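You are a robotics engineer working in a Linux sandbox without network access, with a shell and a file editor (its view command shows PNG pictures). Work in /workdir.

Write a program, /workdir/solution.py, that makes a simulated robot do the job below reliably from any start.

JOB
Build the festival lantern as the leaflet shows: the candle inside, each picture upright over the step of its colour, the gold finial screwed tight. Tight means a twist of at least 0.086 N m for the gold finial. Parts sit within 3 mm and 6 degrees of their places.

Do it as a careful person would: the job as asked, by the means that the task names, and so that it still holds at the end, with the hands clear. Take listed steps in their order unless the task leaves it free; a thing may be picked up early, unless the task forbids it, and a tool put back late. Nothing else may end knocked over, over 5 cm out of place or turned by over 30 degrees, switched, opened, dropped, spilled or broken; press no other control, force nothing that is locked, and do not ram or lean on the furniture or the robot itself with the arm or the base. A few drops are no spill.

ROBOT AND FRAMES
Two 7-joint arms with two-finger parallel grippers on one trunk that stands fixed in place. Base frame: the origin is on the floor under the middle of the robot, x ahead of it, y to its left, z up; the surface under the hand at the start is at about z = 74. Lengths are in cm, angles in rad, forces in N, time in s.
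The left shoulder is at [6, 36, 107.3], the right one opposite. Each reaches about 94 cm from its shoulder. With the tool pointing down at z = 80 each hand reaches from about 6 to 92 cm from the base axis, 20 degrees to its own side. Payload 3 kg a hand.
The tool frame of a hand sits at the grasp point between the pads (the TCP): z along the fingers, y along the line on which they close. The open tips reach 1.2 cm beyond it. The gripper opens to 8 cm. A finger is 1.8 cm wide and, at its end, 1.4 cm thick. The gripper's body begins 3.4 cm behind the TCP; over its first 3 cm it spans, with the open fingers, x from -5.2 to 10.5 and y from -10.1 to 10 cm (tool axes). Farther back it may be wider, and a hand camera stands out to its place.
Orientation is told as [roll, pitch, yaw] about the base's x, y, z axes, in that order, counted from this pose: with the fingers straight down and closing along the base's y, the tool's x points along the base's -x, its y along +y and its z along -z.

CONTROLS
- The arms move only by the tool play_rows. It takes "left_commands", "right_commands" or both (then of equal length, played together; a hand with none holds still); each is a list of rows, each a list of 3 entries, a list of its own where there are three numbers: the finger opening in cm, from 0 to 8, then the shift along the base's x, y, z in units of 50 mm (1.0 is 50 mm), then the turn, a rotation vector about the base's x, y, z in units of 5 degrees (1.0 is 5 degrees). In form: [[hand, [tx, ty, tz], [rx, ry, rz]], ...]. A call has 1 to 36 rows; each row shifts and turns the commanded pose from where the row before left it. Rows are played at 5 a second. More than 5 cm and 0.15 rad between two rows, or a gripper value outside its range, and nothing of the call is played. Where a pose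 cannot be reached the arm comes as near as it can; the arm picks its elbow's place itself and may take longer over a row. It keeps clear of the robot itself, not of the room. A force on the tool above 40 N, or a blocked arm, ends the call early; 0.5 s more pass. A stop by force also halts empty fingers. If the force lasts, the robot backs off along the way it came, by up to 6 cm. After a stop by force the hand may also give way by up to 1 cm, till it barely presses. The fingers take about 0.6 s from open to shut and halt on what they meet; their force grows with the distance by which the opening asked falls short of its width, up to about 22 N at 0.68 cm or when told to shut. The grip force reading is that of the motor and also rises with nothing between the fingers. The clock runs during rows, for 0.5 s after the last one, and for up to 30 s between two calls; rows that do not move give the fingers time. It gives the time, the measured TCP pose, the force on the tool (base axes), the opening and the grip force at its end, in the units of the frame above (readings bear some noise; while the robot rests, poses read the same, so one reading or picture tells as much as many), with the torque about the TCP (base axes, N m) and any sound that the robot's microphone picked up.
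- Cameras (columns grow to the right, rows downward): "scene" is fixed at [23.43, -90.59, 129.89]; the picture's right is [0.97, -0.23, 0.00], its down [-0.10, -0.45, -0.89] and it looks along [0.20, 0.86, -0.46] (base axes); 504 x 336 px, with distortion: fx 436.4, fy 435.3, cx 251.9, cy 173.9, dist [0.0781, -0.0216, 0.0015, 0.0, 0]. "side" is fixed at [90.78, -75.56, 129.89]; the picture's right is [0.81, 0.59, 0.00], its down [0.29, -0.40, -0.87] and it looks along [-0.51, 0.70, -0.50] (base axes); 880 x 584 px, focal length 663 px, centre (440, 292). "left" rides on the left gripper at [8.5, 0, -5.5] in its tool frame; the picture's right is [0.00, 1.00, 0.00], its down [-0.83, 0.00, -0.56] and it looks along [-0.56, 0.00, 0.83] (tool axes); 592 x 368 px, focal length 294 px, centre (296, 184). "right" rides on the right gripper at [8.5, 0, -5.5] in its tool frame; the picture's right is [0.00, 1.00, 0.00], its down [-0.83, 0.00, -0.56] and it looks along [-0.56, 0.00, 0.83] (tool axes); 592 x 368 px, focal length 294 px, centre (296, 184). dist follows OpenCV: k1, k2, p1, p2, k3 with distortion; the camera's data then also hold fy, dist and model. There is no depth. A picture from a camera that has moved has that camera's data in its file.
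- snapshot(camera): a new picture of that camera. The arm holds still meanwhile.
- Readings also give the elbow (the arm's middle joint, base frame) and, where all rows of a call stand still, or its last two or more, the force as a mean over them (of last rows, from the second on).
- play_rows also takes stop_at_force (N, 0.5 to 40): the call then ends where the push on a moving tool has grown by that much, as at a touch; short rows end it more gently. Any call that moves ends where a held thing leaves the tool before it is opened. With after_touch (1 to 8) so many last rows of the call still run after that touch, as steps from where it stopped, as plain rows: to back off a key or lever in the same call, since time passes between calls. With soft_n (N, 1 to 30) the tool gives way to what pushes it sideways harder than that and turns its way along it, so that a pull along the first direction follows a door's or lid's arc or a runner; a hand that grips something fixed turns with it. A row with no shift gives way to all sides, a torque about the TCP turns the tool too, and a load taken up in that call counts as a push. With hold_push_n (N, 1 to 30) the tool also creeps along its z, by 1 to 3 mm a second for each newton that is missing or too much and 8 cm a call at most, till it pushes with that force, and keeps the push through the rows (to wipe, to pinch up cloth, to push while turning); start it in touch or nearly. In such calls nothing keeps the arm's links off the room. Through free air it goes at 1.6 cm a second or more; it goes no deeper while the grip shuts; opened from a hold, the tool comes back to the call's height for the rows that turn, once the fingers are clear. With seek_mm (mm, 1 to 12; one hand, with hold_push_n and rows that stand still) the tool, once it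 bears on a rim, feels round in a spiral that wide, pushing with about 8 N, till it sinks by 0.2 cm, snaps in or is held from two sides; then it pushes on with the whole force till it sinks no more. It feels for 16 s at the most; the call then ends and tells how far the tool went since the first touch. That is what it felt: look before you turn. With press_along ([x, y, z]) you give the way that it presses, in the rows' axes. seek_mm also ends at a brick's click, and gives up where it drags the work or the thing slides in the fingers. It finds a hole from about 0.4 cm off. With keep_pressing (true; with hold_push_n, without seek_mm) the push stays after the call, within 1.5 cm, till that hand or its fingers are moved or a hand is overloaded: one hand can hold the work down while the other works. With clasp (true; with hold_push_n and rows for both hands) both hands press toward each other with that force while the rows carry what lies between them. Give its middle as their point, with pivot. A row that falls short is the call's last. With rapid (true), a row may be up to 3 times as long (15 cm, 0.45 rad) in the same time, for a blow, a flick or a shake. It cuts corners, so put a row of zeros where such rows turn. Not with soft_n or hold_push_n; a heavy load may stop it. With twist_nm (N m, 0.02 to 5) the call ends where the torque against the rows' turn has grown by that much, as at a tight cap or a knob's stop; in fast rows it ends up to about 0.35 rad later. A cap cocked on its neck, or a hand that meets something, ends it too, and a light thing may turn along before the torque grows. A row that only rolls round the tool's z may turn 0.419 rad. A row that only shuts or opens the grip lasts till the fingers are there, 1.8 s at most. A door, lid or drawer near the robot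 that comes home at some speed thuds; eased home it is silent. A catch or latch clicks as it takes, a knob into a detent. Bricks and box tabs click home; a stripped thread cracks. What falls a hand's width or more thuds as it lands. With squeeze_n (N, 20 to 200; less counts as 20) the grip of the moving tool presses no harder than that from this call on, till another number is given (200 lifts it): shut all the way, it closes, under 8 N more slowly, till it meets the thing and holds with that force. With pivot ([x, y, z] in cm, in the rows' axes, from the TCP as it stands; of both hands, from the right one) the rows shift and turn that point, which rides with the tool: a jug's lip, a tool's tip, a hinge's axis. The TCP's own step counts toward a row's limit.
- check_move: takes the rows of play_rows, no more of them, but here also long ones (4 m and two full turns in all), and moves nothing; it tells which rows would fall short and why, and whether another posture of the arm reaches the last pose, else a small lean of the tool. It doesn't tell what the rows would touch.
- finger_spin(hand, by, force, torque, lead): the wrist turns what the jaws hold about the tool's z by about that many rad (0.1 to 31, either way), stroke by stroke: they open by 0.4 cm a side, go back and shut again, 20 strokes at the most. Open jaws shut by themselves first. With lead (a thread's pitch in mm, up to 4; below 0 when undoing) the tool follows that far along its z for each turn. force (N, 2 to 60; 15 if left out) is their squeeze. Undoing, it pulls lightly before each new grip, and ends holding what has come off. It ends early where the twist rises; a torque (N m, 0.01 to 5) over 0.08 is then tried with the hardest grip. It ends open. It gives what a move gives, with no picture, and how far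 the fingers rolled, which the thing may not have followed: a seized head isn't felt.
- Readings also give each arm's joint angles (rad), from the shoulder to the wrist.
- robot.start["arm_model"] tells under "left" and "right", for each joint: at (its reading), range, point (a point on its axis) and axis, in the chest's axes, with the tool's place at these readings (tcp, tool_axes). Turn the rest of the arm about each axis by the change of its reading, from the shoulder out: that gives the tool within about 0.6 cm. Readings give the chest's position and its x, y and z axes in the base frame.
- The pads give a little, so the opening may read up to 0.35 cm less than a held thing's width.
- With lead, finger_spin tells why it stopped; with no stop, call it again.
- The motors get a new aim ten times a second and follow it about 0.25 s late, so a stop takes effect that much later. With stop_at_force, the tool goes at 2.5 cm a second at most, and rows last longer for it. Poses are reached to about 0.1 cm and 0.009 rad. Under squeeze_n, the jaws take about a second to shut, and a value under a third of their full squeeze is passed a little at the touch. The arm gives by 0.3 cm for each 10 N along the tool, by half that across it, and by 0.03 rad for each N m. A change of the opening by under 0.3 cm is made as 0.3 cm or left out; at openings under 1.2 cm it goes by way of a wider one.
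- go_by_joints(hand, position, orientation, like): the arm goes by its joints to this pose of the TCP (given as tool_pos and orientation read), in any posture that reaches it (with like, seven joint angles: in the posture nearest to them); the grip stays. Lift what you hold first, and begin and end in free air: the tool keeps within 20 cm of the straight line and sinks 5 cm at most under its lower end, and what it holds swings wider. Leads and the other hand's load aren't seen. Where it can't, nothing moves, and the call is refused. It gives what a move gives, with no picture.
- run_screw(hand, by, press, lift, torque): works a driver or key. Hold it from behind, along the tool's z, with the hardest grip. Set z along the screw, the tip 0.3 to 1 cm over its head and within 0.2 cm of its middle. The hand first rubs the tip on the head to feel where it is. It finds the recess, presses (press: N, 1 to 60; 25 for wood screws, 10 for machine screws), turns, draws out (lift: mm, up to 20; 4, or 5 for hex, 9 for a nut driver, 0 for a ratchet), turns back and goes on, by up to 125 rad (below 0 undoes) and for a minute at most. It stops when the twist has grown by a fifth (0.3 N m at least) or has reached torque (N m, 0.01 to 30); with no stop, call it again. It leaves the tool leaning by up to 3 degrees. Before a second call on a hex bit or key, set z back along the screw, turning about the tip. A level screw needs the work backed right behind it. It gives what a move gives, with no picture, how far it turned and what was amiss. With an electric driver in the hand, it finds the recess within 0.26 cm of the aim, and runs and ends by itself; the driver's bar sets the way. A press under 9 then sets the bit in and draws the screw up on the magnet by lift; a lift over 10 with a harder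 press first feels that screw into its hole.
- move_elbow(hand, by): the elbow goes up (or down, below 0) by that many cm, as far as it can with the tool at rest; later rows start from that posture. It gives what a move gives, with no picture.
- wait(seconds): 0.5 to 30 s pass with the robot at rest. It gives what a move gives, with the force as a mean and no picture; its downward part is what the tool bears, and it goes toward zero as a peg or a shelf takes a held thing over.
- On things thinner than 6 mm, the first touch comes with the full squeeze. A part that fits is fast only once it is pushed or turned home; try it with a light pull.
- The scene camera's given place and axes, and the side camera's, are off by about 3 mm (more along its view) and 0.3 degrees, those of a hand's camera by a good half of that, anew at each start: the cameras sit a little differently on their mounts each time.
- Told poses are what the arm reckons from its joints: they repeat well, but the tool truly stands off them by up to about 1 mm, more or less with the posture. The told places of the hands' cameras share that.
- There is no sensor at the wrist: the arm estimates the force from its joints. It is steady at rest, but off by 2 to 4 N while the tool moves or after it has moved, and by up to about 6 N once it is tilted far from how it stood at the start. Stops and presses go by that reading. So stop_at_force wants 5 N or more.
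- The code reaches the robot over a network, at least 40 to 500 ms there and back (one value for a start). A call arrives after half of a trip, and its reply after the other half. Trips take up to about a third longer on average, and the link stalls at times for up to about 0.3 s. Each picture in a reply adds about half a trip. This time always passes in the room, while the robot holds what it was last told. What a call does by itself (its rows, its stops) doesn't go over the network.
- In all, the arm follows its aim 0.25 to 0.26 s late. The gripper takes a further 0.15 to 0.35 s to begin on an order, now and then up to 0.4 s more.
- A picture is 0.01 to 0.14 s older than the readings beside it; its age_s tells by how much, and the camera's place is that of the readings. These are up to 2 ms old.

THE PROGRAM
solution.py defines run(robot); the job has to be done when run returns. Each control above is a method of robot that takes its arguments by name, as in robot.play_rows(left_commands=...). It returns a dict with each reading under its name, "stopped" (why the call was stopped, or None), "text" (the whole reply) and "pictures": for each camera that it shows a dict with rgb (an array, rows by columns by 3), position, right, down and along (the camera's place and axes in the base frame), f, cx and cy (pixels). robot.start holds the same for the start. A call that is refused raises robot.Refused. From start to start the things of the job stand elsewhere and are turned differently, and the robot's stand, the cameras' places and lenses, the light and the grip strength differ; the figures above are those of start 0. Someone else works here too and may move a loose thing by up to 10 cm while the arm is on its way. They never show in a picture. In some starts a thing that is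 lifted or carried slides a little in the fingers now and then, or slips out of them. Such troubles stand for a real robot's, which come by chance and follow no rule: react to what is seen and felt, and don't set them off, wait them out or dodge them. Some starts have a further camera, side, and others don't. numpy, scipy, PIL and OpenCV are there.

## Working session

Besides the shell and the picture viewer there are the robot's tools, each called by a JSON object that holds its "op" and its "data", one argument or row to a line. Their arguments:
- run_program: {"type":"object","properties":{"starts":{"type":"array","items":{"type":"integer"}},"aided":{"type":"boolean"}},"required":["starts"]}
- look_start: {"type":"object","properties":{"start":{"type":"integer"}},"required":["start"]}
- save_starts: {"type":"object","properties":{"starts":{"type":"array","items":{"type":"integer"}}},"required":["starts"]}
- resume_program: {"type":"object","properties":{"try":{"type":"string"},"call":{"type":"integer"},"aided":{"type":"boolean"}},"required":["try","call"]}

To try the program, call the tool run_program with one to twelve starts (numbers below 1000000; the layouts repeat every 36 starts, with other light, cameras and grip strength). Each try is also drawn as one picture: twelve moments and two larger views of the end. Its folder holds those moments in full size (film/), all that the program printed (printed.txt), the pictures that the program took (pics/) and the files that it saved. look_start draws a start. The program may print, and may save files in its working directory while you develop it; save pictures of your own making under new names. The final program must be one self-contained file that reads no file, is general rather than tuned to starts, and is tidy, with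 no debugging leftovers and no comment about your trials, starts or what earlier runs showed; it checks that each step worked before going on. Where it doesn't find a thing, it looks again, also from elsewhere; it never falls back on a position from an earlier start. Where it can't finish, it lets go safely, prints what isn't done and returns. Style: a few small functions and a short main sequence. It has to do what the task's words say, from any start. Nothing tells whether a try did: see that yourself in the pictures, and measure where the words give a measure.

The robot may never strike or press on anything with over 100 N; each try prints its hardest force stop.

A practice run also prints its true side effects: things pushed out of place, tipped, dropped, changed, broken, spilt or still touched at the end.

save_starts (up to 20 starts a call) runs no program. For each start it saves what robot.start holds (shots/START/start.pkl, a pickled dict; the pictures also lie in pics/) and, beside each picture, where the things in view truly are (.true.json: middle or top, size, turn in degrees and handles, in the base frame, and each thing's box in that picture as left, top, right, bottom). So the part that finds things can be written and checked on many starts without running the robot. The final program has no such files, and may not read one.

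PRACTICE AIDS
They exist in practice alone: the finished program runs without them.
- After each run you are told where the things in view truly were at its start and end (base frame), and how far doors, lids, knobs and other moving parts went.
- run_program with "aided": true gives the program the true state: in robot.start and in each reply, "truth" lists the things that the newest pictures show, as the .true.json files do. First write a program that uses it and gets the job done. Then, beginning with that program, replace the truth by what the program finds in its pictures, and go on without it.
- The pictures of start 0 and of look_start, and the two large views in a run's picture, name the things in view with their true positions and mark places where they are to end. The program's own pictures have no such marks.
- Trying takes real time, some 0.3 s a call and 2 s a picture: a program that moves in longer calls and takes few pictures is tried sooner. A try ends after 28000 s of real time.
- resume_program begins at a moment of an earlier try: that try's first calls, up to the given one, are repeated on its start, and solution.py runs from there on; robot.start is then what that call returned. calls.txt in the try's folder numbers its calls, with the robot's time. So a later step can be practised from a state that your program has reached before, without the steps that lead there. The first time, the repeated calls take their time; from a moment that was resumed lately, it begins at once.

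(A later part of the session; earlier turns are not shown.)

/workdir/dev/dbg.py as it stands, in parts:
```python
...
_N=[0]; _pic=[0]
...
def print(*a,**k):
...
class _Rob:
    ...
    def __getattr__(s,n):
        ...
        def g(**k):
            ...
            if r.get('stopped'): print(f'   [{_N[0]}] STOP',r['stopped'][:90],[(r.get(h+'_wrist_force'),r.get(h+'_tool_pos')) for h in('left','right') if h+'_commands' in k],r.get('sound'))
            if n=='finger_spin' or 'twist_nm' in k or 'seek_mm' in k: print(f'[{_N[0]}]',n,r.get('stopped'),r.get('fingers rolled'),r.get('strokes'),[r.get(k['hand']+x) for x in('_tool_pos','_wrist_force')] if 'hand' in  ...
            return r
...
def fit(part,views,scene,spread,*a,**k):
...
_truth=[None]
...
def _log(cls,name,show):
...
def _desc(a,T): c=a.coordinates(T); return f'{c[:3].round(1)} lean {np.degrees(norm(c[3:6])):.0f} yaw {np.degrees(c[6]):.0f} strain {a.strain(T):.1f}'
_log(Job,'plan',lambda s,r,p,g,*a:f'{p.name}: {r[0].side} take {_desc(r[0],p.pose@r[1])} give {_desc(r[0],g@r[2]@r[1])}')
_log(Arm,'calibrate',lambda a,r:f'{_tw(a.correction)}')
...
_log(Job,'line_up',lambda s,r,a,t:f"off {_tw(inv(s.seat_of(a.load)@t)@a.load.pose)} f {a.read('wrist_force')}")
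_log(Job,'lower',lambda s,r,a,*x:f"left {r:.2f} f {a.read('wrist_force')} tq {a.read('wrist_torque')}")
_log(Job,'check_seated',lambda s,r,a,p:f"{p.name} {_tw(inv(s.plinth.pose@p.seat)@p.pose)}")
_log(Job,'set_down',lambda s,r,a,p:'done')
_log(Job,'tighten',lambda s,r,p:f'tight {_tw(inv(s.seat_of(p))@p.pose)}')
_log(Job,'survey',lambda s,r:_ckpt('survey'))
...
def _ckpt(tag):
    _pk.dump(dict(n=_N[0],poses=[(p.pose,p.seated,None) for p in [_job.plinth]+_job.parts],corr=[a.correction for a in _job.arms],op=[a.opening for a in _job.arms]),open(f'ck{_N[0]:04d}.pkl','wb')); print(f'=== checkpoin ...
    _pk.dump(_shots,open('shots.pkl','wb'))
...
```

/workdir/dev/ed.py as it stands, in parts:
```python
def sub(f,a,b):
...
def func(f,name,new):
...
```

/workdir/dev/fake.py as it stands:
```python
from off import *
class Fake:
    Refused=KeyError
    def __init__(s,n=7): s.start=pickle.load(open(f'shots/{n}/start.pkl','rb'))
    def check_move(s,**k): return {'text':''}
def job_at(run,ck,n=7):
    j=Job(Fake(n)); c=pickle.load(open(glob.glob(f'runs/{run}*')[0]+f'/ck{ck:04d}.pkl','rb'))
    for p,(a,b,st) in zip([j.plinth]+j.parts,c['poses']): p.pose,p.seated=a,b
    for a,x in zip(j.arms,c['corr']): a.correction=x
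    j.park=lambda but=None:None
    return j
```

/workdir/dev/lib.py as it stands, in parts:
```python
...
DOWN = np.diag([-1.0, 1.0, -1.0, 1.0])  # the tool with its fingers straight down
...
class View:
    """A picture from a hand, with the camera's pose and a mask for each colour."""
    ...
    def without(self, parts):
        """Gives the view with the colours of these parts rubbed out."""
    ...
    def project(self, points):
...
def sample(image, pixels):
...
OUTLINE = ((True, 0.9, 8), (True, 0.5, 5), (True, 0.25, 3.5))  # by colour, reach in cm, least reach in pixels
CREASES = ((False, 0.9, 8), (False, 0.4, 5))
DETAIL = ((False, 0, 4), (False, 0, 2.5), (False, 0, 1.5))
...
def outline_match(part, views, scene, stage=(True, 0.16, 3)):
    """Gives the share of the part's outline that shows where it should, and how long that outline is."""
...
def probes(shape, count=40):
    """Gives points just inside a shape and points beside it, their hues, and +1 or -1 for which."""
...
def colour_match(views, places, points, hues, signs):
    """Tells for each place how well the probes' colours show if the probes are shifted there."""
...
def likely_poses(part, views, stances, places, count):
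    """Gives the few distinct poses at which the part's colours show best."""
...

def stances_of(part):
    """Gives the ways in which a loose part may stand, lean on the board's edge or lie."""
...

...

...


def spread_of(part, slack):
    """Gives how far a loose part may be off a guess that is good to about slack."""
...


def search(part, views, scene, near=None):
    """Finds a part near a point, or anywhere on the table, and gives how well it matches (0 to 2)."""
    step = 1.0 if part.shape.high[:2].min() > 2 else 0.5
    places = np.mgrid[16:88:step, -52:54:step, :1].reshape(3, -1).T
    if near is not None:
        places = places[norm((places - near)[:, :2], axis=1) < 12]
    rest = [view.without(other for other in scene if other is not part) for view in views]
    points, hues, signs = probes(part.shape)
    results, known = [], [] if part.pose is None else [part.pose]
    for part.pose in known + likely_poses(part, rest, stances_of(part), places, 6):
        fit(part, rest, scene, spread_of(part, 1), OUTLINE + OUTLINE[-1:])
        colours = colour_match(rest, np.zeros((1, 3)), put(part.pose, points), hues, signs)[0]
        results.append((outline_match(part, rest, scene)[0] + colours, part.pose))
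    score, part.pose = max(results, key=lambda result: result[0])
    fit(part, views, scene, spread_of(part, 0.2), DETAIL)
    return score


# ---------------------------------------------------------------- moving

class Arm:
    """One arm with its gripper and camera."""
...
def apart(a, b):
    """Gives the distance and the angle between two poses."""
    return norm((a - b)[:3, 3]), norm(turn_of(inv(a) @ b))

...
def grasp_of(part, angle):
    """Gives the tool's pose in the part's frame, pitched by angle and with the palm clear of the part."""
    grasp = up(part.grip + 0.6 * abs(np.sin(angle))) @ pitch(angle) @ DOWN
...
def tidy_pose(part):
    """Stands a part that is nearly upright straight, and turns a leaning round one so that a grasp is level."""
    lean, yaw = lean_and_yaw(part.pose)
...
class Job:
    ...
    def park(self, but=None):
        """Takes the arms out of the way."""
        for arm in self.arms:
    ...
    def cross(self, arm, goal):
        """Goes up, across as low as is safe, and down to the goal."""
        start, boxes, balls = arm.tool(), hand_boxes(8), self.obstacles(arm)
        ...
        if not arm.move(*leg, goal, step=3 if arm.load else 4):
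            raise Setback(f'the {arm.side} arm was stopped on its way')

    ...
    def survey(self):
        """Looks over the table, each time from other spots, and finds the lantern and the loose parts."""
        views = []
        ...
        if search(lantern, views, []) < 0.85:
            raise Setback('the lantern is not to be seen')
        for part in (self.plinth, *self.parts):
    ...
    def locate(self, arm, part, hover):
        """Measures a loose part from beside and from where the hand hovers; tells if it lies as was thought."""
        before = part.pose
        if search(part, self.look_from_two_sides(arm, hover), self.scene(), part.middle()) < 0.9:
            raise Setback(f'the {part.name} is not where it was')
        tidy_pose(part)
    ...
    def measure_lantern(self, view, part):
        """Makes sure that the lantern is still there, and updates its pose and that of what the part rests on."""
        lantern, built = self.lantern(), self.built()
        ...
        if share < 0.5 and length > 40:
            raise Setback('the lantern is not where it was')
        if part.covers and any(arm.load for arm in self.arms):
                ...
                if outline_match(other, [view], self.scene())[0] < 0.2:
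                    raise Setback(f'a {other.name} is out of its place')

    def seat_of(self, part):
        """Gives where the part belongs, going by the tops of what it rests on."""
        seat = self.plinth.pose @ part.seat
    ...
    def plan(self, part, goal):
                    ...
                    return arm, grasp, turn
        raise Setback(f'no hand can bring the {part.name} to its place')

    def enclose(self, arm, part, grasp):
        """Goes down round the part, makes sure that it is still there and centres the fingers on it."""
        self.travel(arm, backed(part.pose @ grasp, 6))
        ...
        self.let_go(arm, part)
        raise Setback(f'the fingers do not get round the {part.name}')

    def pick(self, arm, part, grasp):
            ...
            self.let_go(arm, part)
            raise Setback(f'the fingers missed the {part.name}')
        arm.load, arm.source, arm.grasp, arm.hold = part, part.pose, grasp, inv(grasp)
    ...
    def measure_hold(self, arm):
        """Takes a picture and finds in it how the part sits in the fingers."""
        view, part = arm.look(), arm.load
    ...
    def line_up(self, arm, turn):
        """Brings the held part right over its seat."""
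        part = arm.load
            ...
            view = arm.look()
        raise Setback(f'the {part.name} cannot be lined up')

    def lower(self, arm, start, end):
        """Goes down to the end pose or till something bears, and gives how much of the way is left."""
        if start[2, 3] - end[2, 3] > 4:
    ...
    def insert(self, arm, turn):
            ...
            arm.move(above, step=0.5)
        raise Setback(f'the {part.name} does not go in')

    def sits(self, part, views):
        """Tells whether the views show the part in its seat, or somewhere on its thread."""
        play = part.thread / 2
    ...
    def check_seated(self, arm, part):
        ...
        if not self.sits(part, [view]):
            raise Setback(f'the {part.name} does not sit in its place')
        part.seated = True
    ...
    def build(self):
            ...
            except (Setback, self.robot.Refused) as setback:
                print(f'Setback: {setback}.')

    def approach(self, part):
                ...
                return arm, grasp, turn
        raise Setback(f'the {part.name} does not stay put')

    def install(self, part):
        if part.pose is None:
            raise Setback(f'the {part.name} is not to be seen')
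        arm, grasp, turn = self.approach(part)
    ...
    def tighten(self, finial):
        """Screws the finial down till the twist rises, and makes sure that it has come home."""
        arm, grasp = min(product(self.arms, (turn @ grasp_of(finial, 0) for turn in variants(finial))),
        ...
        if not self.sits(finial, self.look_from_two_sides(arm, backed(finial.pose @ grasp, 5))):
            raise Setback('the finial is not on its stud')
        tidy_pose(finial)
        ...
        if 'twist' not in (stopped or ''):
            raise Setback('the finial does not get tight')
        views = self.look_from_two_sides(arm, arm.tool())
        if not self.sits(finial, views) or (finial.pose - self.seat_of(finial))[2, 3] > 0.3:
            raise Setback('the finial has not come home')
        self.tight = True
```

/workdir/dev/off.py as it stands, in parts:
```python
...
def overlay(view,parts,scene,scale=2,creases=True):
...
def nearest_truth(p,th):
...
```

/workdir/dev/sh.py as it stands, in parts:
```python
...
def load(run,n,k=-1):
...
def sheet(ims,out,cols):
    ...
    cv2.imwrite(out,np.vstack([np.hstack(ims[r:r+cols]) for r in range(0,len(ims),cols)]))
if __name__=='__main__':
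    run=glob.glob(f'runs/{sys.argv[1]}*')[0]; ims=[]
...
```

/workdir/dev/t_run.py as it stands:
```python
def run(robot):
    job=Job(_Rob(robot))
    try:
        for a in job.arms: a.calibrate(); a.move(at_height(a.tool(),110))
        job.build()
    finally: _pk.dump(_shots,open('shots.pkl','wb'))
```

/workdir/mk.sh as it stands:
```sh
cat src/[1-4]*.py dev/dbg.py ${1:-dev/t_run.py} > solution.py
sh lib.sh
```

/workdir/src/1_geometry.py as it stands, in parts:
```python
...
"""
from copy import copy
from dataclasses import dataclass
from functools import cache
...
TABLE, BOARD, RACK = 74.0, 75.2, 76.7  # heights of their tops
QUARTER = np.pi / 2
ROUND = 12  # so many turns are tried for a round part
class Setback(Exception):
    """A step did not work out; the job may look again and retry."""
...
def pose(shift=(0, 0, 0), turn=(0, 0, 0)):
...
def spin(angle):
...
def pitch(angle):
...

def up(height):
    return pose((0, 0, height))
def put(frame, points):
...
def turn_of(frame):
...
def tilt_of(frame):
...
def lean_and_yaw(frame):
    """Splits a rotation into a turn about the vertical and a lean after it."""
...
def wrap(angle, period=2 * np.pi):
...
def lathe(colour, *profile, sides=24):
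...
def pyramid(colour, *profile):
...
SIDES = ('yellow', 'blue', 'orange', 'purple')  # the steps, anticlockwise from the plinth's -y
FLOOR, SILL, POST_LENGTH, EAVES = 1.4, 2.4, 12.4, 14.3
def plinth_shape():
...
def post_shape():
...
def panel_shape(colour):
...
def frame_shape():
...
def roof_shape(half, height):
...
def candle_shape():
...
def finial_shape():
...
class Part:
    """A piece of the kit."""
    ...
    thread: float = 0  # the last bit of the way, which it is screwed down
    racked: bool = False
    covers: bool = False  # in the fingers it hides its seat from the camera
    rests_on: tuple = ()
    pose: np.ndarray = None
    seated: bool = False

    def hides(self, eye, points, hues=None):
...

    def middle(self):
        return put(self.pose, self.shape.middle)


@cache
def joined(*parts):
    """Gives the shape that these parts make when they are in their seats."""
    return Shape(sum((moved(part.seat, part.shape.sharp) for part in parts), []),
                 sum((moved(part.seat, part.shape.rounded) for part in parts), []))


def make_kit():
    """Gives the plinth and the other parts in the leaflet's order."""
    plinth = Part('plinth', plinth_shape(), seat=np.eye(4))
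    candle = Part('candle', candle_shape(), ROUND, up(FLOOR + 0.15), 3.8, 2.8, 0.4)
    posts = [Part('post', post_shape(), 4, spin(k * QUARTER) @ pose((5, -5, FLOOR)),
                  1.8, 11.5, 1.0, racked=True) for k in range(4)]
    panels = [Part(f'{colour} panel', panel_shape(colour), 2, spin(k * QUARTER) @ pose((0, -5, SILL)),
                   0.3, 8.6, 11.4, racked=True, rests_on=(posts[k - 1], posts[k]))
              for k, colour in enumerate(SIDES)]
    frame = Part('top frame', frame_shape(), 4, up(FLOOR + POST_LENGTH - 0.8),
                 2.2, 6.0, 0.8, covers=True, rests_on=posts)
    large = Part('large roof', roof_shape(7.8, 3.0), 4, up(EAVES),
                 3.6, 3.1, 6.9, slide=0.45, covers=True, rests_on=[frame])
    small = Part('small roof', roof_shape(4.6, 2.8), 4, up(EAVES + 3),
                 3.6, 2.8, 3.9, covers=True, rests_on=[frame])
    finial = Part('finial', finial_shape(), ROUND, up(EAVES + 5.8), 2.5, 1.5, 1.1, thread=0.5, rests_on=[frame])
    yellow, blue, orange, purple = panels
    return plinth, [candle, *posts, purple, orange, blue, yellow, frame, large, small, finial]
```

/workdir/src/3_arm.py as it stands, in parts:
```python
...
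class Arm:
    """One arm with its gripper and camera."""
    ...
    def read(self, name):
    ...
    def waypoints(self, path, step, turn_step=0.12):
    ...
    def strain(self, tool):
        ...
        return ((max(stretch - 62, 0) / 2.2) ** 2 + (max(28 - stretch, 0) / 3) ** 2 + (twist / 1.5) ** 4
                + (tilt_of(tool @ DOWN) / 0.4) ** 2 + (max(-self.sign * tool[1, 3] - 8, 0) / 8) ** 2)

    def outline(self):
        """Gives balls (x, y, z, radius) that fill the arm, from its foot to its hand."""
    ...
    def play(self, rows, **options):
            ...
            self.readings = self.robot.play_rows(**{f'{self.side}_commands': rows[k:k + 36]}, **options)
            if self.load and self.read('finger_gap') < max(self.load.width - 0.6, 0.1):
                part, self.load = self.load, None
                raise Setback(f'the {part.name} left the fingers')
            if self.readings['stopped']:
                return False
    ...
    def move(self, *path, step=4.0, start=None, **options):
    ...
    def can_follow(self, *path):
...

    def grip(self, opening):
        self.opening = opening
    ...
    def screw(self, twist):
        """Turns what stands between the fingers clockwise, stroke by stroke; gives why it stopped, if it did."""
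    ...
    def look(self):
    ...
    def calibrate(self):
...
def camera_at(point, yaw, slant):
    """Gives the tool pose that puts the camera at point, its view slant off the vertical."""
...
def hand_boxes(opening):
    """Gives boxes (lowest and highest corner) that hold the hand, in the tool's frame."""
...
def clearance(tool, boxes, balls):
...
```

View /workdir/dev/a.png

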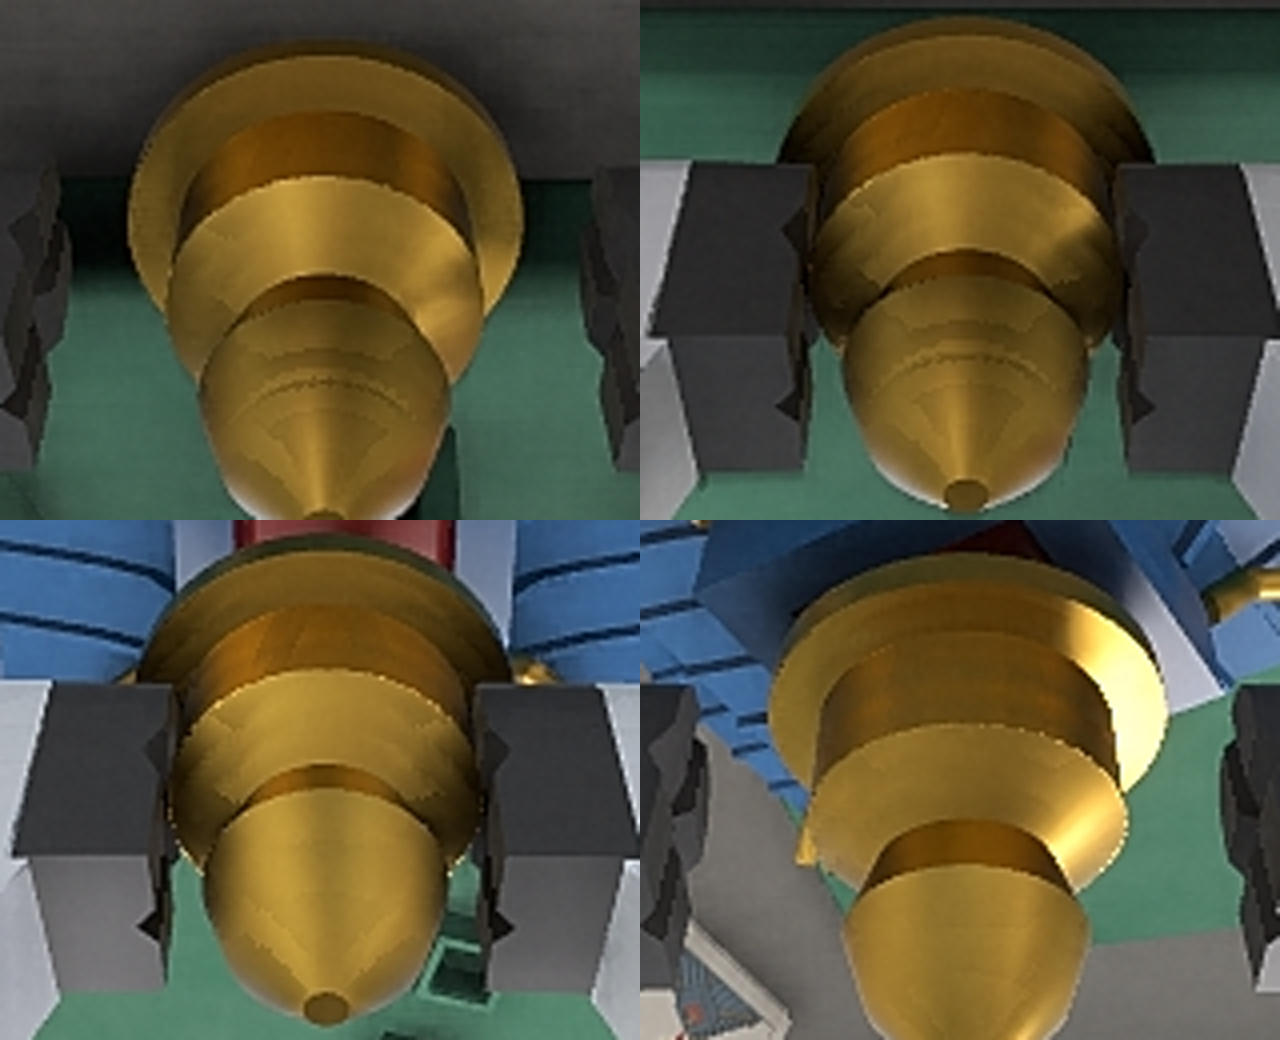

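```bash
cd /workdir && cp -r src src_030 && cat > dev/e2.py <<'E'
import sys; sys.path.insert(0,'dev')
from ed import *
# ---- geometry
sub('g','''def up(height):''','''def roll(angle):
    return pose(turn=(angle, 0, 0))


def up(height):''')
sub('g','''    racked: bool = False
''','''    tilts: tuple = ()  # at which it may come to rest besides upright
    waist: float = 0  # the height at which it is taken when it lies
    racked: bool = False
''')
sub('g','''    pose: np.ndarray = None
''','''    pose: np.ndarray = None
    home: np.ndarray = None  # where it was first taken
''')
sub('g','''    def middle(self):
        return put(self.pose, self.shape.middle)
''','''    def middle(self):
        return put(self.pose, self.shape.middle)

    def lies(self):
        return tilt_of(self.pose) > 0.8

    def resting(self, stance, floor):
        """Gives the pose in which the part, turned as stance, rests on a floor with its middle over the origin."""
        stance = stance @ pose(-self.shape.middle)
        return up(floor - put(stance, self.shape.corners)[:, 2].min()) @ stance
''')
func('g','make_kit','''
def make_kit():
    """Gives the plinth and the other parts in the leaflet's order."""
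    plinth = Part('plinth', plinth_shape(), seat=np.eye(4))
    candle = Part('candle', candle_shape(), ROUND, up(FLOOR + 0.15), width=3.8, grip=2.8, depth=0.4,
                  tilts=(0.45, QUARTER), waist=1.9)
    posts = [Part('post', post_shape(), 4, spin(k * QUARTER) @ pose((5, -5, FLOOR)), width=1.8, grip=11.3, depth=1.0,
                  tilts=(1.33, QUARTER), waist=10.5, racked=True) for k in range(4)]
    panels = [Part(f'{colour} panel', panel_shape(colour), 2, spin(k * QUARTER) @ pose((0, -5, SILL)),
                   width=0.3, grip=8.6, depth=11.4, tilts=(0.1, 0.5, 1.0, 1.35, QUARTER), racked=True,
                   rests_on=(posts[k - 1], posts[k])) for k, colour in enumerate(SIDES)]
    frame = Part('top frame', frame_shape(), 4, up(FLOOR + POST_LENGTH - 0.8), width=2.2, grip=6.0, depth=0.8,
                 tilts=(0.15,), covers=True, rests_on=posts)
    large = Part('large roof', roof_shape(7.8, 3.0), 4, up(EAVES), width=3.6, grip=3.1, depth=6.9, slide=0.45,
                 tilts=(0.15,), covers=True, rests_on=[frame])
    small = Part('small roof', roof_shape(4.6, 2.8), 4, up(EAVES + 3), width=3.6, grip=2.8, depth=3.9,
                 tilts=(0.2,), covers=True, rests_on=[frame])
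    finial = Part('finial', finial_shape(), ROUND, up(EAVES + 5.8), width=2.5, grip=1.7, depth=1.1, thread=0.5,
                  tilts=(0.45, 1.94), waist=0.15, rests_on=[frame])
    yellow, blue, orange, purple = panels
    return plinth, [candle, *posts, purple, orange, blue, yellow, frame, large, small, finial]
''')
sub('g','grip=11.3','grip=11.5')
# ---- vision
func('v','stances_of','''
def stances_of(part, upset):
    """Gives the ways in which a part stands on the board, or if it is upset, those in which it leans or lies."""
    count = 1 if part.turns == ROUND else 24 // part.turns
    upright = [up(BOARD) @ spin(k * np.pi / 12) for k in range(count)]
    if not upset:
        return upright
    yaws = np.arange(0, 6.2, np.pi / (6 if part.turns == ROUND else 12))
    floors = (BOARD, TABLE) if part.turns == ROUND else (BOARD - 0.3,)
    return [up(TABLE - BOARD) @ stance for stance in upright] + [
        part.resting(spin(yaw) @ roll(tilt), floor) for yaw, tilt, floor in product(yaws, part.tilts, floors)]
''')
func('v','spread_of','''
def spread_of(slack, upset):
    """Gives how far a loose part may be off a guess that is good to about slack."""
    return np.array([slack, slack, 0.7, 0.2, 0.2, 0.2] if upset else [slack, slack, 0.07, 0.004, 0.004, 0.2])
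''')
func('v','search','''
def search(part, views, scene, near=None):
    """Finds a part near a point, or anywhere on the table, and gives how well it matches (0 to 2)."""
    step = 1.0 if part.shape.high[:2].min() > 2 else 0.5
    places = np.mgrid[16:88:step, -52:54:step, :1].reshape(3, -1).T
    if near is not None:
        places = places[norm((places - near)[:, :2], axis=1) < 12]
    rest = [view.without(other for other in scene if other is not part) for view in views]
    points, hues, signs = probes(part.shape)
    results, known = [], [] if part.pose is None else [part.pose]
    for upset in (False, True):
        for part.pose in known + likely_poses(part, rest, stances_of(part, upset), places, 6 if upset else 3):
            fit(part, rest, scene, spread_of(1, upset), OUTLINE + OUTLINE[-1:])
            colours = colour_match(rest, np.zeros((1, 3)), put(part.pose, points), hues, signs)[0]
            results.append((outline_match(part, rest, scene)[0] + colours - 0.05 * upset, part.pose, upset))
        score, part.pose, upset = max(results, key=lambda result: result[0])
        if score > 1.25 and near is None and part.turns != ROUND:
            break
    fit(part, views, scene, spread_of(0.2, upset), DETAIL)
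    return score
''')
# ---- arm
sub('a',"(max(-self.sign * tool[1, 3] - 8, 0) / 8) ** 2)","(max(-self.sign * (tool[1, 3] + 3) - 6, 0) / 4) ** 2)")
sub('a','''                part, self.load = self.load, None
''','''                part, self.load = self.load, None
                part.pose = self.tool() @ self.hold
''')
sub('a','''    def grip(self, opening):''','''    def raise_elbow(self):
        """Brings the elbow back up if it has drifted out to the side."""
        across = np.cross(put(self.tool(), (0, 0, -20.7)) - self.shoulder, (0, 0, 1))
        if abs((self.read('elbow') - self.shoulder) @ across) > 9 * norm(across):
            self.readings = self.robot.move_elbow(hand=self.side, by=20)

    def grip(self, opening):''')
E
python dev/e2.py && cat > src/4_job.py <<'E'


# ---------------------------------------------------------------- the job

TRIES = 10
TWIST = 0.15  # N m, safely over the 0.086 that count as tight
HOVER = 0.6  # how far above its first contact a part is lined up
FIRM = np.array([0.2, 0.2, 0.08, 0.003, 0.003, 0.03])  # spread of a part that stands in the lantern
LEANING = np.array([0.08, 0.08, 0.03, 0.01, 0.01, 0.04])  # spread of a post about its foot
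GRIPPED = np.array([0.15, 0.08, 0.3, 0.008, 0.012, 0.008])  # spread of a part in the fingers
PITCHES = (0, -0.13, 0.13, -0.26, 0.26, -0.42, 0.42)  # of the hand against the part's axis
LOOKOUTS = (((38, 19, 0.1), (46, 19, 0.5)), ((30, 12, 0.15), (48, 28, 0.1)),  # x, y and slant of the view
            ((32, 26, 0.3), (50, 10, 0.15)))


def backed(tool, distance):
    return tool @ up(-distance)


def at_height(tool, height):
    return up(max(height - tool[2, 3], 0)) @ tool


def apart(a, b):
    """Gives the distance and the angle between two poses."""
    return norm((a - b)[:3, 3]), norm(turn_of(inv(a) @ b))


def variants(part):
    return [spin(2 * np.pi * k / part.turns) for k in range(part.turns)]


def grasp_of(part, angle):
    """Gives the tool's pose in the part's frame, pitched by angle and with the palm clear of the part."""
    grasp = up(part.grip + 0.7 * abs(np.sin(angle))) @ pitch(angle) @ DOWN
    return backed(grasp, max(-2.8 - put(inv(grasp), part.shape.corners)[:, 2].min(), 0))


def ways_to(part, goals):
    """Gives the grasps that bring a standing part to one of the goals, each with these goals."""
    return [(grasp_of(part, angle), goals) for angle in PITCHES]


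def ways_upright(part, spots):
    """Gives the grasps for a lying part, each with the goals at which it stands or falls upright."""
    ways = []
    for lean, side in ((0.8, 0), (0.6, 0), (0.4, 0), (0.4, np.pi), (0.2, np.pi)):
        angle = tilt_of(part.pose) - lean
        grasp = pose((-max(1.8 - part.shape.high[0], 0), 0, part.waist)) @ pitch(-angle) @ spin(side) @ DOWN
        tilt = 0 if part.name == 'post' else max(angle - (0.8 if side else 0.43), 0)
        stance = part.resting(pitch(tilt), BOARD)
        stance = up(max(BOARD + 1.7 - (stance @ grasp)[2, 3], 0)) @ stance
        ways.append((grasp, [pose(spot) @ spin(k * np.pi / 6) @ stance for spot in spots for k in range(12)]))
    return ways


def tidy_pose(part):
    """Stands a part that is nearly upright straight, and turns a leaning round one so that a grasp is level."""
    lean, yaw = lean_and_yaw(part.pose)
    if norm(lean) < (0.08 if part.turns == ROUND else 0.025):
        lean = np.zeros(3)
    if part.turns == ROUND and lean.any():
        yaw += wrap(np.arctan2(-lean[0], lean[1]) - yaw, 2 * np.pi / part.turns)
    part.pose = pose(part.middle(), lean) @ spin(yaw) @ pose(-part.shape.middle)


class Job:
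    def __init__(self, robot):
        self.robot = robot
        self.arms = [Arm(robot, 'left'), Arm(robot, 'right')]
        self.plinth, self.parts = make_kit()
        self.lookouts = cycle(LOOKOUTS)
        self.views = []  # from the last survey
        self.tried = Counter()  # how often each part was gone for by each arm in each way
        self.tight = False

    def scene(self):
        return [part for part in (self.plinth, *self.parts) if part.pose is not None]

    def built(self):
        return [self.plinth, *(part for part in self.parts if part.seated)]

    def lantern(self):
        return Part('lantern', joined(*self.built()), pose=self.plinth.pose)

    # ------------------------------------------------------------ getting about

    def obstacles(self, arm, skip=None):
        """Gives balls (x, y, z, radius) on the parts, the racks and the feet of the arms."""
        points = [put(part.pose, np.vstack([part.shape.corners, part.shape.points[::3]]))
                  for part in self.scene() if part not in (skip, arm.load)]
        racks = [put(part.home, np.linspace((-2.5, 0, 0.3), (2.5, 0, 0.3), 5) * (part.name != 'post', 1, 1))
                 for part in self.parts if part.racked and part.home is not None]
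        return np.vstack([np.insert(cloud, 3, 0, axis=1) for cloud in points]
                         + [np.insert(cloud, 3, 1.2, axis=1) for cloud in racks]
                         + [other.outline()[:9] for other in self.arms])

    def park(self, but=None):
        """Takes the arms out of the way."""
        for arm in self.arms:
            spot = pose((48, 42 * arm.sign - 4, 117)) @ DOWN
            if arm is not but and apart(arm.tool(), spot)[0] > 2:
                self.cross(arm, spot)

    def travel(self, arm, goal):
        self.park(but=arm)
        self.cross(arm, goal)

    def cross(self, arm, goal):
        """Goes up, across as low as is safe, and down to the goal."""
        start, boxes, balls = arm.tool(), hand_boxes(8), self.obstacles(arm)
        if arm.load:
            held = put(arm.hold, arm.load.shape.corners)
            boxes = np.vstack([boxes, [[held.min(0), held.max(0)]]])
        for height in np.arange(max(start[2, 3], goal[2, 3]), 118, 1.5).tolist() + [118]:
            leg = [at_height(start, height), at_height(goal, height)]
            if all(clearance(tool, boxes, balls) > 1.8 for tool in arm.waypoints(leg, 2, 0.2)):
                break
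        if not arm.move(*leg, goal, step=3 if arm.load else 4):
            raise Setback(f'the {arm.side} arm was stopped on its way')
        if not arm.load:
            arm.raise_elbow()

    # ------------------------------------------------------------ finding things

    def survey(self):
        """Looks over the table, each time from other spots, and finds the lantern and the loose parts."""
        self.views = views = []
        for arm, (x, y, slant) in product(self.arms, next(self.lookouts)):
            self.travel(arm, camera_at(np.array([x, y * arm.sign, 118]), 0, slant))
            views.append(arm.look())
        lantern = self.lantern()
        if search(lantern, views, []) < 0.85:
            raise Setback('the lantern is not to be seen')
        for part in self.built():
            part.pose = lantern.pose @ part.seat
        for part in self.built()[1:]:
            share, length = outline_match(part, views, self.built(), (True, 0.4, 4))
            part.seated = share > 0.3 or length < 30
        loose = [part for part in self.parts if not part.seated]
        for part in sorted(loose, key=lambda part: -part.shape.high[:2].min()):
            known = part.pose
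            part.seated = part is loose[0] and self.sits(part, views)
            if not part.seated:
                part.pose = known
                if search(part, views, self.scene()) < 0.9:
                    part.pose = known
        self.pair_posts()

    def pair_posts(self):
        """Gives each free corner the standing post that is as far to the left among the others."""
        posts = [part for part in self.scene() if part.name == 'post' and part.home is None]
        places = sorted((post.pose for post in posts), key=lambda place: place[1, 3])
        for post, place in zip(sorted(posts, key=lambda post: self.seat_of(post)[1, 3]), places):
            post.pose = place

    def free_spots(self, part):
        """Gives a few bare spots on the board, with room round them and not far from the part."""
        spots = np.mgrid[34:72:2, -36:37:2, :1].reshape(3, -1).T
        rings = spots[:, None] + lathe('', (3.5, BOARD), (1.5, BOARD), sides=8)[0][1]
        spots = spots[np.any([sample(view.masks['green'] * view.clear, view.project(rings)).min(1) > 0.5
                              for view in self.views], axis=0)]
        balls = self.obstacles(self.arms[0], part)
        room = (norm(spots[:, None, :2] - balls[:, :2], axis=2) - balls[:, 3]).min(1)
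        chosen = []
        for spot in spots[np.argsort(0.08 * norm((spots - part.middle())[:, :2], axis=1) - room.clip(0, 8))]:
            if len(chosen) < 4 and all(norm(spot - other) > 7 for other in chosen):
                chosen.append(spot)
        return chosen

    def look_from_two_sides(self, arm, hover):
        views = []
        for tool in (up(2) @ hover @ pose((0, -7 * arm.sign, 0)), hover):
            self.travel(arm, tool)
            views.append(arm.look())
        return views

    def locate(self, arm, part, hover):
        """Measures a loose part from beside and from where the hand hovers; tells if it lies as was thought."""
        before = part.pose
        if search(part, self.look_from_two_sides(arm, hover), self.scene(), part.middle()) < 0.9:
            part.pose = None
            raise Setback(f'the {part.name} is not where it was')
        if part.name == 'post' and part.pose[:3, 2] @ before[:3, 2] < 0:
            part.pose = part.pose @ up(POST_LENGTH) @ pitch(np.pi)
        tidy_pose(part)
        part.pose = min((part.pose @ turn for turn in variants(part)), key=lambda frame: apart(frame, before)[1])
        distance, angle = apart(part.pose, before)
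        return distance < 0.8 and angle < (0.1 if part.lies() else 0.3)

    def measure_lantern(self, view, part):
        """Makes sure that the lantern is still there, and updates its pose and that of what the part rests on."""
        lantern, built = self.lantern(), self.built()
        rest = [other for other in self.scene() if other not in built]
        fit(lantern, [view], rest, FIRM)
        share, length = outline_match(lantern, [view], rest)
        if share < 0.5 and length > 40:
            raise Setback('the lantern is not where it was')
        if part.covers and any(arm.load for arm in self.arms):
            return
        change = lantern.pose @ inv(self.plinth.pose)
        for other in built:
            other.pose = change @ other.pose
        for other in part.rests_on:
            spread = LEANING if other.name == 'post' else FIRM
            if outline_match(other, [view], self.scene())[1] > 15:
                fit(other, [view], self.scene(), spread, OUTLINE[-2:] + DETAIL, lantern.pose @ other.seat, np.eye(4))
                if outline_match(other, [view], self.scene())[0] < 0.35:
                    raise Setback(f'a {other.name} is out of its place')

    def seat_of(self, part):
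        """Gives where the part belongs, going by the tops of what it rests on."""
        seat = self.plinth.pose @ part.seat
        if not part.rests_on:
            return seat
        tops = [pyramid('', (1, other.shape.high[2]))[0][1] for other in part.rests_on]
        meant = np.vstack([put(self.plinth.pose @ other.seat, top) for other, top in zip(part.rests_on, tops)])
        found = np.vstack([put(other.pose, top) for other, top in zip(part.rests_on, tops)])
        a, b = meant - meant.mean(0), found - found.mean(0)
        angle = np.arctan2(np.cross(a, b)[:, 2].sum(), (a * b)[:, :2].sum())
        return pose(found.mean(0)) @ spin(angle) @ pose(-meant.mean(0)) @ seat

    def sits(self, part, views):
        """Tells whether the views show the part in its seat, or somewhere on its thread."""
        play = part.thread / 2
        part.pose = seat = up(play) @ self.seat_of(part)
        fit(part, views, self.scene(), (0.15, 0.15, 0.15 + play, 0.02, 0.02, 0.05))
        x, y, z = part.middle() - put(seat, part.shape.middle)
        share, length = outline_match(part, views, self.scene())
        if length < 20:  # blue on blue
            share = outline_match(part, views, self.scene(), (False, 0, 1))[0] - 0.1
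        return norm((x, y, max(abs(z) - play, 0))) < 0.3 and apart(seat, part.pose)[1] < 0.09 and share > 0.5

    # ------------------------------------------------------------ taking things

    def plan(self, part, ways):
        """Chooses an arm, a grasp and one of its goals, and turns the part's frame to suit the grasp."""
        options = []
        boxes, balls = hand_boxes(part.width + 2), self.obstacles(self.arms[0], part)

        def effort(arm, tool, rise):
            strain = max(arm.strain(tool), arm.strain(up(rise) @ tool))
            if strain > 25:
                return np.inf
            room = min(clearance(frame, boxes, balls) for frame in (tool, backed(tool, 4), backed(tool, 8), up(5) @ tool))
            return strain + (4 * max(1.2 - room, 0) if room > 0.25 else np.inf)

        for arm, (k, (grasp, goals)) in product(self.arms, enumerate(ways)):
            extra = 15 * tilt_of(grasp @ spin(0) @ DOWN) + 2 * self.tried[part, arm, k]
            takes = [(effort(arm, part.pose @ turn @ grasp, 12), turn) for turn in variants(part)]
            if np.isfinite(min(take for take, _ in takes)):
                gives = [(effort(arm, goal @ grasp, part.depth + 3) + 10 * tilt_of(goal), goal) for goal in goals]
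                options += [(take + give + extra, arm, k, turn, goal) for (take, turn), (give, goal) in product(takes, gives)]
        for total, arm, k, turn, goal in sorted(options, key=lambda option: option[0])[:20]:
            grasp = ways[k][0]
            take, give = part.pose @ turn @ grasp, goal @ grasp
            if np.isfinite(total):
                self.park(but=arm)
                if arm.can_follow(backed(take, 7), take, up(12) @ take, up(part.depth + 3) @ give, give):
                    self.tried[part, arm, k] += 1
                    part.pose = part.pose @ turn
                    return arm, grasp, goal
        raise Setback(f'no hand can bring the {part.name} to its place')

    def enclose(self, arm, part, grasp):
        """Goes down round the part, makes sure that it is still there and centres the fingers on it."""
        self.travel(arm, backed(part.pose @ grasp, 6))
        arm.grip(part.width + 2)
        tool = arm.tool()
        for attempt in range(4):
            arm.move(part.pose @ grasp, start=tool, step=0.4, stop_at_force=10)
            view = arm.look()
            tool = view.tool
            fit(part, [view], self.scene(), FIRM)
            if outline_match(part, [view], self.scene())[0] < 0.5:
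                break
            tidy_pose(part)
            if (abs((inv(tool) @ part.pose @ grasp)[:3, 3]) < (0.2, 0.06 + 0.04 * attempt, 0.2)).all():
                return
        self.let_go(arm, part)
        raise Setback(f'the fingers do not get round the {part.name}')

    def pick(self, arm, part, grasp):
        self.enclose(arm, part, grasp)
        arm.grip(0)
        if not max(part.width - 0.4, 0.1) < arm.read('finger_gap') < part.width + (1.2 if part.lies() else 0.4):
            self.let_go(arm, part)
            raise Setback(f'the fingers missed the {part.name}')
        arm.load, arm.source, arm.grasp, arm.hold = part, part.pose, grasp, inv(grasp)
        part.seated, part.home = False, part.pose if part.home is None else part.home
        arm.move(up(2) @ arm.tool(), step=0.7)
        self.measure_hold(arm)

    def let_go(self, arm, part):
        arm.load = None
        arm.grip(part.width + 2)
        arm.move(backed(arm.tool(), 6), step=1.5)

    def measure_hold(self, arm):
        """Takes a picture and finds in it how the part sits in the fingers."""
        view, part = arm.look(), arm.load
        part.pose = view.tool @ arm.hold
        fit(part, [view], self.scene(), GRIPPED, OUTLINE + CREASES + DETAIL, view.tool @ inv(arm.grasp), arm.grasp)
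        arm.hold = inv(view.tool) @ part.pose
        return view

    # ------------------------------------------------------------ putting things

    def line_up(self, arm, turn):
        """Brings the held part right over its seat."""
        part = arm.load
        rise = up(part.depth + HOVER)
        aside = pose((0, -4 if part.name.endswith('panel') else 0, 0.4))  # clear of the step of its colour
        self.travel(arm, rise @ self.seat_of(part) @ aside @ turn @ inv(arm.hold))
        view = self.measure_hold(arm)
        for attempt in range(8):
            part.pose = view.tool @ arm.hold
            if attempt < 3:
                self.measure_lantern(view, part)
            goal = rise @ self.seat_of(part) @ turn
            if part.turns == ROUND:
                goal = goal @ spin(lean_and_yaw(inv(goal) @ part.pose)[1])
            shift, angle = (goal - part.pose)[:3, 3], apart(goal, part.pose)[1]
            if abs(shift[:2]).max() < 0.045 + 0.01 * attempt and angle < 0.012 and abs(shift[2]) < 0.2:
                return view.tool, pose(shift) @ view.tool
            arm.move((goal @ inv(part.pose) if angle > 0.007 else pose(shift)) @ view.tool, start=view.tool, step=0.5)
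            view = arm.look()
        raise Setback(f'the {part.name} cannot be lined up')

    def find_grooves(self, arm, start, above):
        """Starts a panel between its posts and sways it, so that a post that rides on its edge drops on."""
        entered = up(-HOVER - 2) @ above
        if arm.move(entered, start=start, step=0.25, stop_at_force=8):
            arm.move(*(entered @ pose((0, y, 0)) for y in (0.3, -0.3, 0)), start=entered, step=0.07, stop_at_force=8)
        return arm.look().tool

    def lower(self, arm, start, end):
        """Goes down to the end pose or till something bears, and gives how much of the way is left."""
        if start[2, 3] - end[2, 3] > 4:
            if not arm.move(up(2) @ end, start=start, step=0.3, stop_at_force=8):
                return arm.tool()[2, 3] - end[2, 3]
            start = arm.look().tool
        arm.move(up(-0.1) @ end, start=start, step=0.15, stop_at_force=8)
        return arm.tool()[2, 3] - end[2, 3]

    def insert(self, arm, turn):
        part = arm.load
        for _ in range(4):
            start, above = self.line_up(arm, turn)
            if part.name.endswith('panel'):
                start = self.find_grooves(arm, start, above)
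            if self.lower(arm, start, up(part.slide + part.thread - HOVER - part.depth) @ above) < 0.3:
                return
            arm.move(above, step=0.5)
        raise Setback(f'the {part.name} does not go in')

    def check_seated(self, arm, part):
        view = arm.look()
        part.pose = self.seat_of(part)
        self.measure_lantern(view, part)
        if not self.sits(part, [view]):
            raise Setback(f'the {part.name} does not sit in its place')
        part.seated = True

    def set_down(self, arm, place):
        """Stands the held part at a place, feeling for the slot if that is in a rack, and lets go."""
        part = arm.load
        self.travel(arm, up(2.5) @ place @ inv(arm.hold))
        self.measure_hold(arm)
        for aside in (0, 0.12, -0.12, 0.24, -0.24, 0):
            end = place @ inv(arm.hold) @ pose((0, aside, 0))
            arm.move(up(1.8) @ end, step=0.5)
            if self.lower(arm, arm.look().tool, end) < 0.5 or not part.racked:
                break
        part.pose = arm.tool() @ arm.hold
        self.let_go(arm, part)

    # ------------------------------------------------------------ the steps

    def stand_up(self, part):
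        """Takes a part that lies, and stands it on a free spot of the board."""
        if not part.waist:
            raise Setback(f'the {part.name} lies so that it cannot be taken')
        for _ in range(3):
            arm, grasp, goal = self.plan(part, ways_upright(part, self.free_spots(part)))
            if self.locate(arm, part, backed(part.pose @ grasp, 7)):
                self.pick(arm, part, grasp)
                self.set_down(arm, goal)
                part.pose = pose(part.middle() * (1, 1, 0)) @ up(BOARD) @ spin(lean_and_yaw(goal)[1])
            if not part.lies():
                return

    def take_back(self, part):
        """Returns a part to where it came from, as what it rests on has to be fitted anew."""
        arm, grasp, goal = self.plan(part, ways_to(part, [part.home @ turn for turn in variants(part)]))
        self.locate(arm, part, backed(part.pose @ grasp, 7))
        self.pick(arm, part, grasp)
        arm.move(up(part.depth) @ arm.tool(), step=0.7)
        self.set_down(arm, goal)

    def approach(self, part):
        """Plans how to fit a part and brings the hand over it; gives the arm, the grasp and the turn in the seat."""
        for _ in range(4):
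            if part.lies():
                self.stand_up(part)
            seat = up(part.slide + 0.5) @ self.seat_of(part)
            arm, grasp, goal = self.plan(part, ways_to(part, [seat @ turn for turn in variants(part)]))
            if part.covers:
                self.travel(arm, up(part.depth + HOVER) @ goal @ grasp)
                self.measure_lantern(arm.look(), part)
            if self.locate(arm, part, backed(part.pose @ grasp, 7)):
                return arm, grasp, inv(seat) @ goal
        raise Setback(f'the {part.name} does not stay put')

    def install(self, part):
        if part.pose is None:
            raise Setback(f'the {part.name} is not to be seen')
        arm, grasp, turn = self.approach(part)
        self.pick(arm, part, grasp)
        self.insert(arm, turn)
        self.let_go(arm, part)
        self.check_seated(arm, part)

    def tighten(self, finial):
        """Screws the finial down till the twist rises, and makes sure that it has come home."""
        arm, grasp = min(product(self.arms, (turn @ grasp_of(finial, 0) for turn in variants(finial))),
                         key=lambda option: option[0].strain(finial.pose @ option[1]))
        if not self.sits(finial, self.look_from_two_sides(arm, backed(finial.pose @ grasp, 5))):
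            raise Setback('the finial is not on its stud')
        tidy_pose(finial)
        self.enclose(arm, finial, up(-0.1) @ grasp)
        stopped = None
        for _ in range(5):
            stopped = stopped or arm.screw(TWIST)
        self.let_go(arm, finial)
        if 'twist' not in (stopped or ''):
            raise Setback('the finial does not get tight')
        views = self.look_from_two_sides(arm, arm.tool())
        if not self.sits(finial, views) or (finial.pose - self.seat_of(finial))[2, 3] > 0.35:
            raise Setback('the finial has not come home')
        self.tight = True

    def free_hands(self):
        for arm in self.arms:
            if arm.load:
                self.set_down(arm, arm.source)

    def carry_on(self):
        """Takes stock, and does in the leaflet's order what is still to do."""
        self.free_hands()
        self.survey()
        for part in reversed(self.parts):
            if part.seated and not all(other.seated for other in part.rests_on):
                self.take_back(part)
        for part in self.parts:
            if not part.seated:
                self.install(part)
        self.tighten(self.parts[-1])

    def attempt(self, step):
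        """Runs a step and tells whether it went through."""
        try:
            step()
        except (Setback, self.robot.Refused) as setback:
            print(f'Setback: {setback}.')
            return False
        return True

    def get_ready(self):
        for arm in self.arms:
            arm.calibrate()
            arm.move(at_height(arm.tool(), 110))

    def build(self):
        for _ in range(TRIES):
            if self.attempt(self.carry_on):
                return
E
python - <<'E'
import sys; sys.path.insert(0,'dev')
from ed import *
sub('g',"from copy import copy\n","from collections import Counter\nfrom copy import copy\n")
sub('j',"tilt_of(grasp @ spin(0) @ DOWN)","tilt_of(grasp @ DOWN)")
sub('d',"""lambda s,r,p,g,*a:f'{p.name}: {r[0].side} take {_desc(r[0],p.pose@r[1])} give {_desc(r[0],g@r[2]@r[1])}')""","""lambda s,r,p,g,*a:f'{p.name}: {r[0].side} take {_desc(r[0],p.pose@r[1])} give {_desc(r[0],r[2]@r[1])}')
def _elb(a):
    c=np.cross(put(a.tool(),(0,0,-20.7))-a.shoulder,(0,0,1)); return (a.read('elbow')-a.shoulder)@c/norm(c)
_cross=Job.cross
def _cross2(s,a,g):
    _cross(s,a,g); d=apart(a.tool(),g)
    if d[0]>0.4 or d[1]>0.03 or abs(_elb(a))>9: print(f'   [{_N[0]}] cross {a.side} short {d[0]:.2f} {d[1]:.2f} elbow {_elb(a):.1f} {a.read("elbow")} at {_desc(a,a.tool())}')
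Job.cross=_cross2
def _posts():
    th=_truth[0] or []
    if isinstance(th,dict): th=th.get('things',[])
    return [t['tilt'] for t in th if 'post' in t['name']]
_log(Job,'find_grooves',lambda s,r,*a:f'posts {_posts()}')""")
sub('d',"""f"left {r:.2f} f {a.read('wrist_force')} tq {a.read('wrist_torque')}")""","""f"left {r:.2f} f {a.read('wrist_force')} posts {_posts()}")""")
sub('d',"            if n=='finger_spin'","            if n=='move_elbow': print(f'   [{_N[0]}] move_elbow',k['hand'],r[k['hand']+'_elbow'],r['text'][:70].replace('\\n',' | '))\n            if n=='finger_spin'")
sub('d',"dict(n=_N[0],poses=[(p.pose,p.seated,None)","dict(n=_N[0],poses=[(p.pose,p.seated,p.home)")
sub('d',"c['poses']): p.pose,p.seated=a,b","c['poses']): p.pose,p.seated,p.home=a,b,st")
sub('d',"_log(Job,'set_down',lambda s,r,a,p:'done')","_log(Job,'set_down',lambda s,r,a,p:'done')\n_log(Job,'stand_up',lambda s,r,p:_ckpt('stood '+p.name))")
open('dev/t_run.py','w').write('''def run(robot):
    job=Job(_Rob(robot))
    try: job.get_ready(); job.build(); job.attempt(job.park); print('tight',job.tight,'cpu',round(_tm.process_time()))
    finally: _pk.dump(_shots,open('shots.pkl','wb'))
''')
E
sh mk.sh && cat > dev/re.py.txt <<'E'
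E
rm dev/re.py.txt
cat > dev/resurvey.py <<'E'
# resurvey.py run ckpt_before ckpt_survey: repeats a survey offline
from fake import *
import re
def replay(run,before,n):
    d=glob.glob(f'runs/{run}*')[0]
    j=job_at(run,before or n)
    if not before:
        for p in [j.plinth]+j.parts: p.pose=None
    ns=sorted(k for k in (int(f[-8:-4]) for f in glob.glob(d+'/v*.pkl')) if k<=n)[-4:]
    pics=[pickle.load(open(f'{d}/v{k:04d}.pkl','rb')) for k in ns]
    it=iter(pics); j.travel=lambda a,g:None
    for a in j.arms: a.look=lambda a=a:View(*next(it),a.correction)
    th={}
    for p,g in pics:
        t=p.get('truth') or []; t=t['things'] if isinstance(t,dict) else t
        for x in t: th[x['name'],tuple(x.get('centre',()))]=x
    return j,list(th.values())
if __name__=='__main__':
    j,th=replay(sys.argv[1],int(sys.argv[2]),int(sys.argv[3])); s0=S.search
    def s1(part,*a,**k):
        t=time.time(); r=s0(part,*a,**k); x=nearest_truth(part,th)
        print(f'{part.name:13s} {r:.2f} {time.time()-t:.1f}s tilt {np.degrees(tilt_of(part.pose)):.1f}',(part.middle()-x['centre'],x['tilt']) if x else ''); return r
    S.search=s1
    try: j.survey()
    except Setback as e: print(e)
    print([p.name for p in j.parts if p.seated])
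E
python dev/resurvey.py 030_start0 0 14; python dev/resurvey.py 030_start5 198 228; python dev/resurvey.py 030_start3 231 255
```

```text
lantern       1.91 1.9s tilt 0.1 (array([-0.02,  0.08, -0.02]), 0)
large roof    1.57 0.6s tilt 0.0 (array([-0.01,  0.02, -0.01]), 0)
top frame     1.86 0.6s tilt 0.2 (array([-0.05,  0.09,  0.04]), 0)
small roof    1.40 2.1s tilt 9.0 (array([ 0.08,  0.16, -0.23]), 9)
candle        1.54 6.9s tilt 1.4 (array([0.02, 0.08, 0.13]), 0)
finial        1.66 6.8s tilt 31.8 (array([-0.01,  0.08, -0.05]), 31)
post          1.44 0.9s tilt 0.1 (array([-0.02,  0.12, -0.04]), 0)
post          1.35 1.2s tilt 0.2 (array([-0.05,  0.12, -0.01]), 0)
post          1.32 1.0s tilt 0.2 (array([-0.04,  0.1 , -0.01]), 0)
post          1.27 1.1s tilt 0.2 (array([-0.01,  0.1 ,  0.02]), 0)
purple panel  1.35 1.5s tilt 0.2 (array([-0.02, -0.04,  0.05]), 0)
orange panel  1.43 1.7s tilt 0.1 (array([-0.02, -0.03,  0.06]), 0)
blue panel    1.41 1.6s tilt 0.0 (array([ 0.  , -0.02,  0.04]), 0)
yellow panel  1.39 1.7s tilt 0.3 (array([-0.07, -0.03, -0.01]), 0)
[]
lantern       0.95 5.9s tilt 0.2 (array([-0.06,  0.14,  5.64]), 0)
large roof    1.38 0.6s tilt 0.1 (array([ 0.06,  0.  , -0.  ]), 0)
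top frame     1.26 0.8s tilt 0.5 (array([-0.06,  0.08, -0.07]), 0)
small roof    0.99 2.6s tilt 6.7 (array([ 0.9 ,  0.17, -1.02]), 9)
finial        1.81 7.7s tilt 2.9 (array([-0.07,  0.22, -0.11]), 0)
post          0.97 8.5s tilt 74.9 (array([ 7.93,  2.68, -0.56]), 104)
yellow panel  1.59 19.4s tilt 6.7 (array([-0.01,  0.01, -0.09]), 6)
['candle', 'post', 'post', 'post', 'purple panel', 'orange panel', 'blue panel']
lantern       1.27 3.8s tilt 0.2 (array([0.08, 0.  , 5.65]), 0)
large roof    1.67 0.8s tilt 0.1 (array([ 0.07, -0.06,  0.13]), 0)
top frame     1.68 1.1s tilt 0.2 (array([ 0.04, -0.02,  0.04]), 0)
small roof    1.49 0.8s tilt 0.1 (array([-0.02,  0.  , -0.01]), 0)
finial        1.82 8.1s tilt 0.6 (array([ 0.03, -0.03, -0.08]), 0)
yellow panel  1.51 19.7s tilt 6.6 (array([ 0.03, -0.19, -0.08]), 6)
['candle', 'post', 'post', 'post', 'post', 'purple panel', 'orange panel', 'blue panel']
```

```bash
cd /workdir && cat > dev/x.py <<'E'
from resurvey import *
from sh import sheet
j,th=replay('030_start5',198,228); j.survey()
p=[p for p in j.parts if not p.seated]
sheet([overlay(v,p,j.scene(),1) for v in j.views],'dev/a.png',2)
E
python dev/x.py
```

```text
(no output)
```

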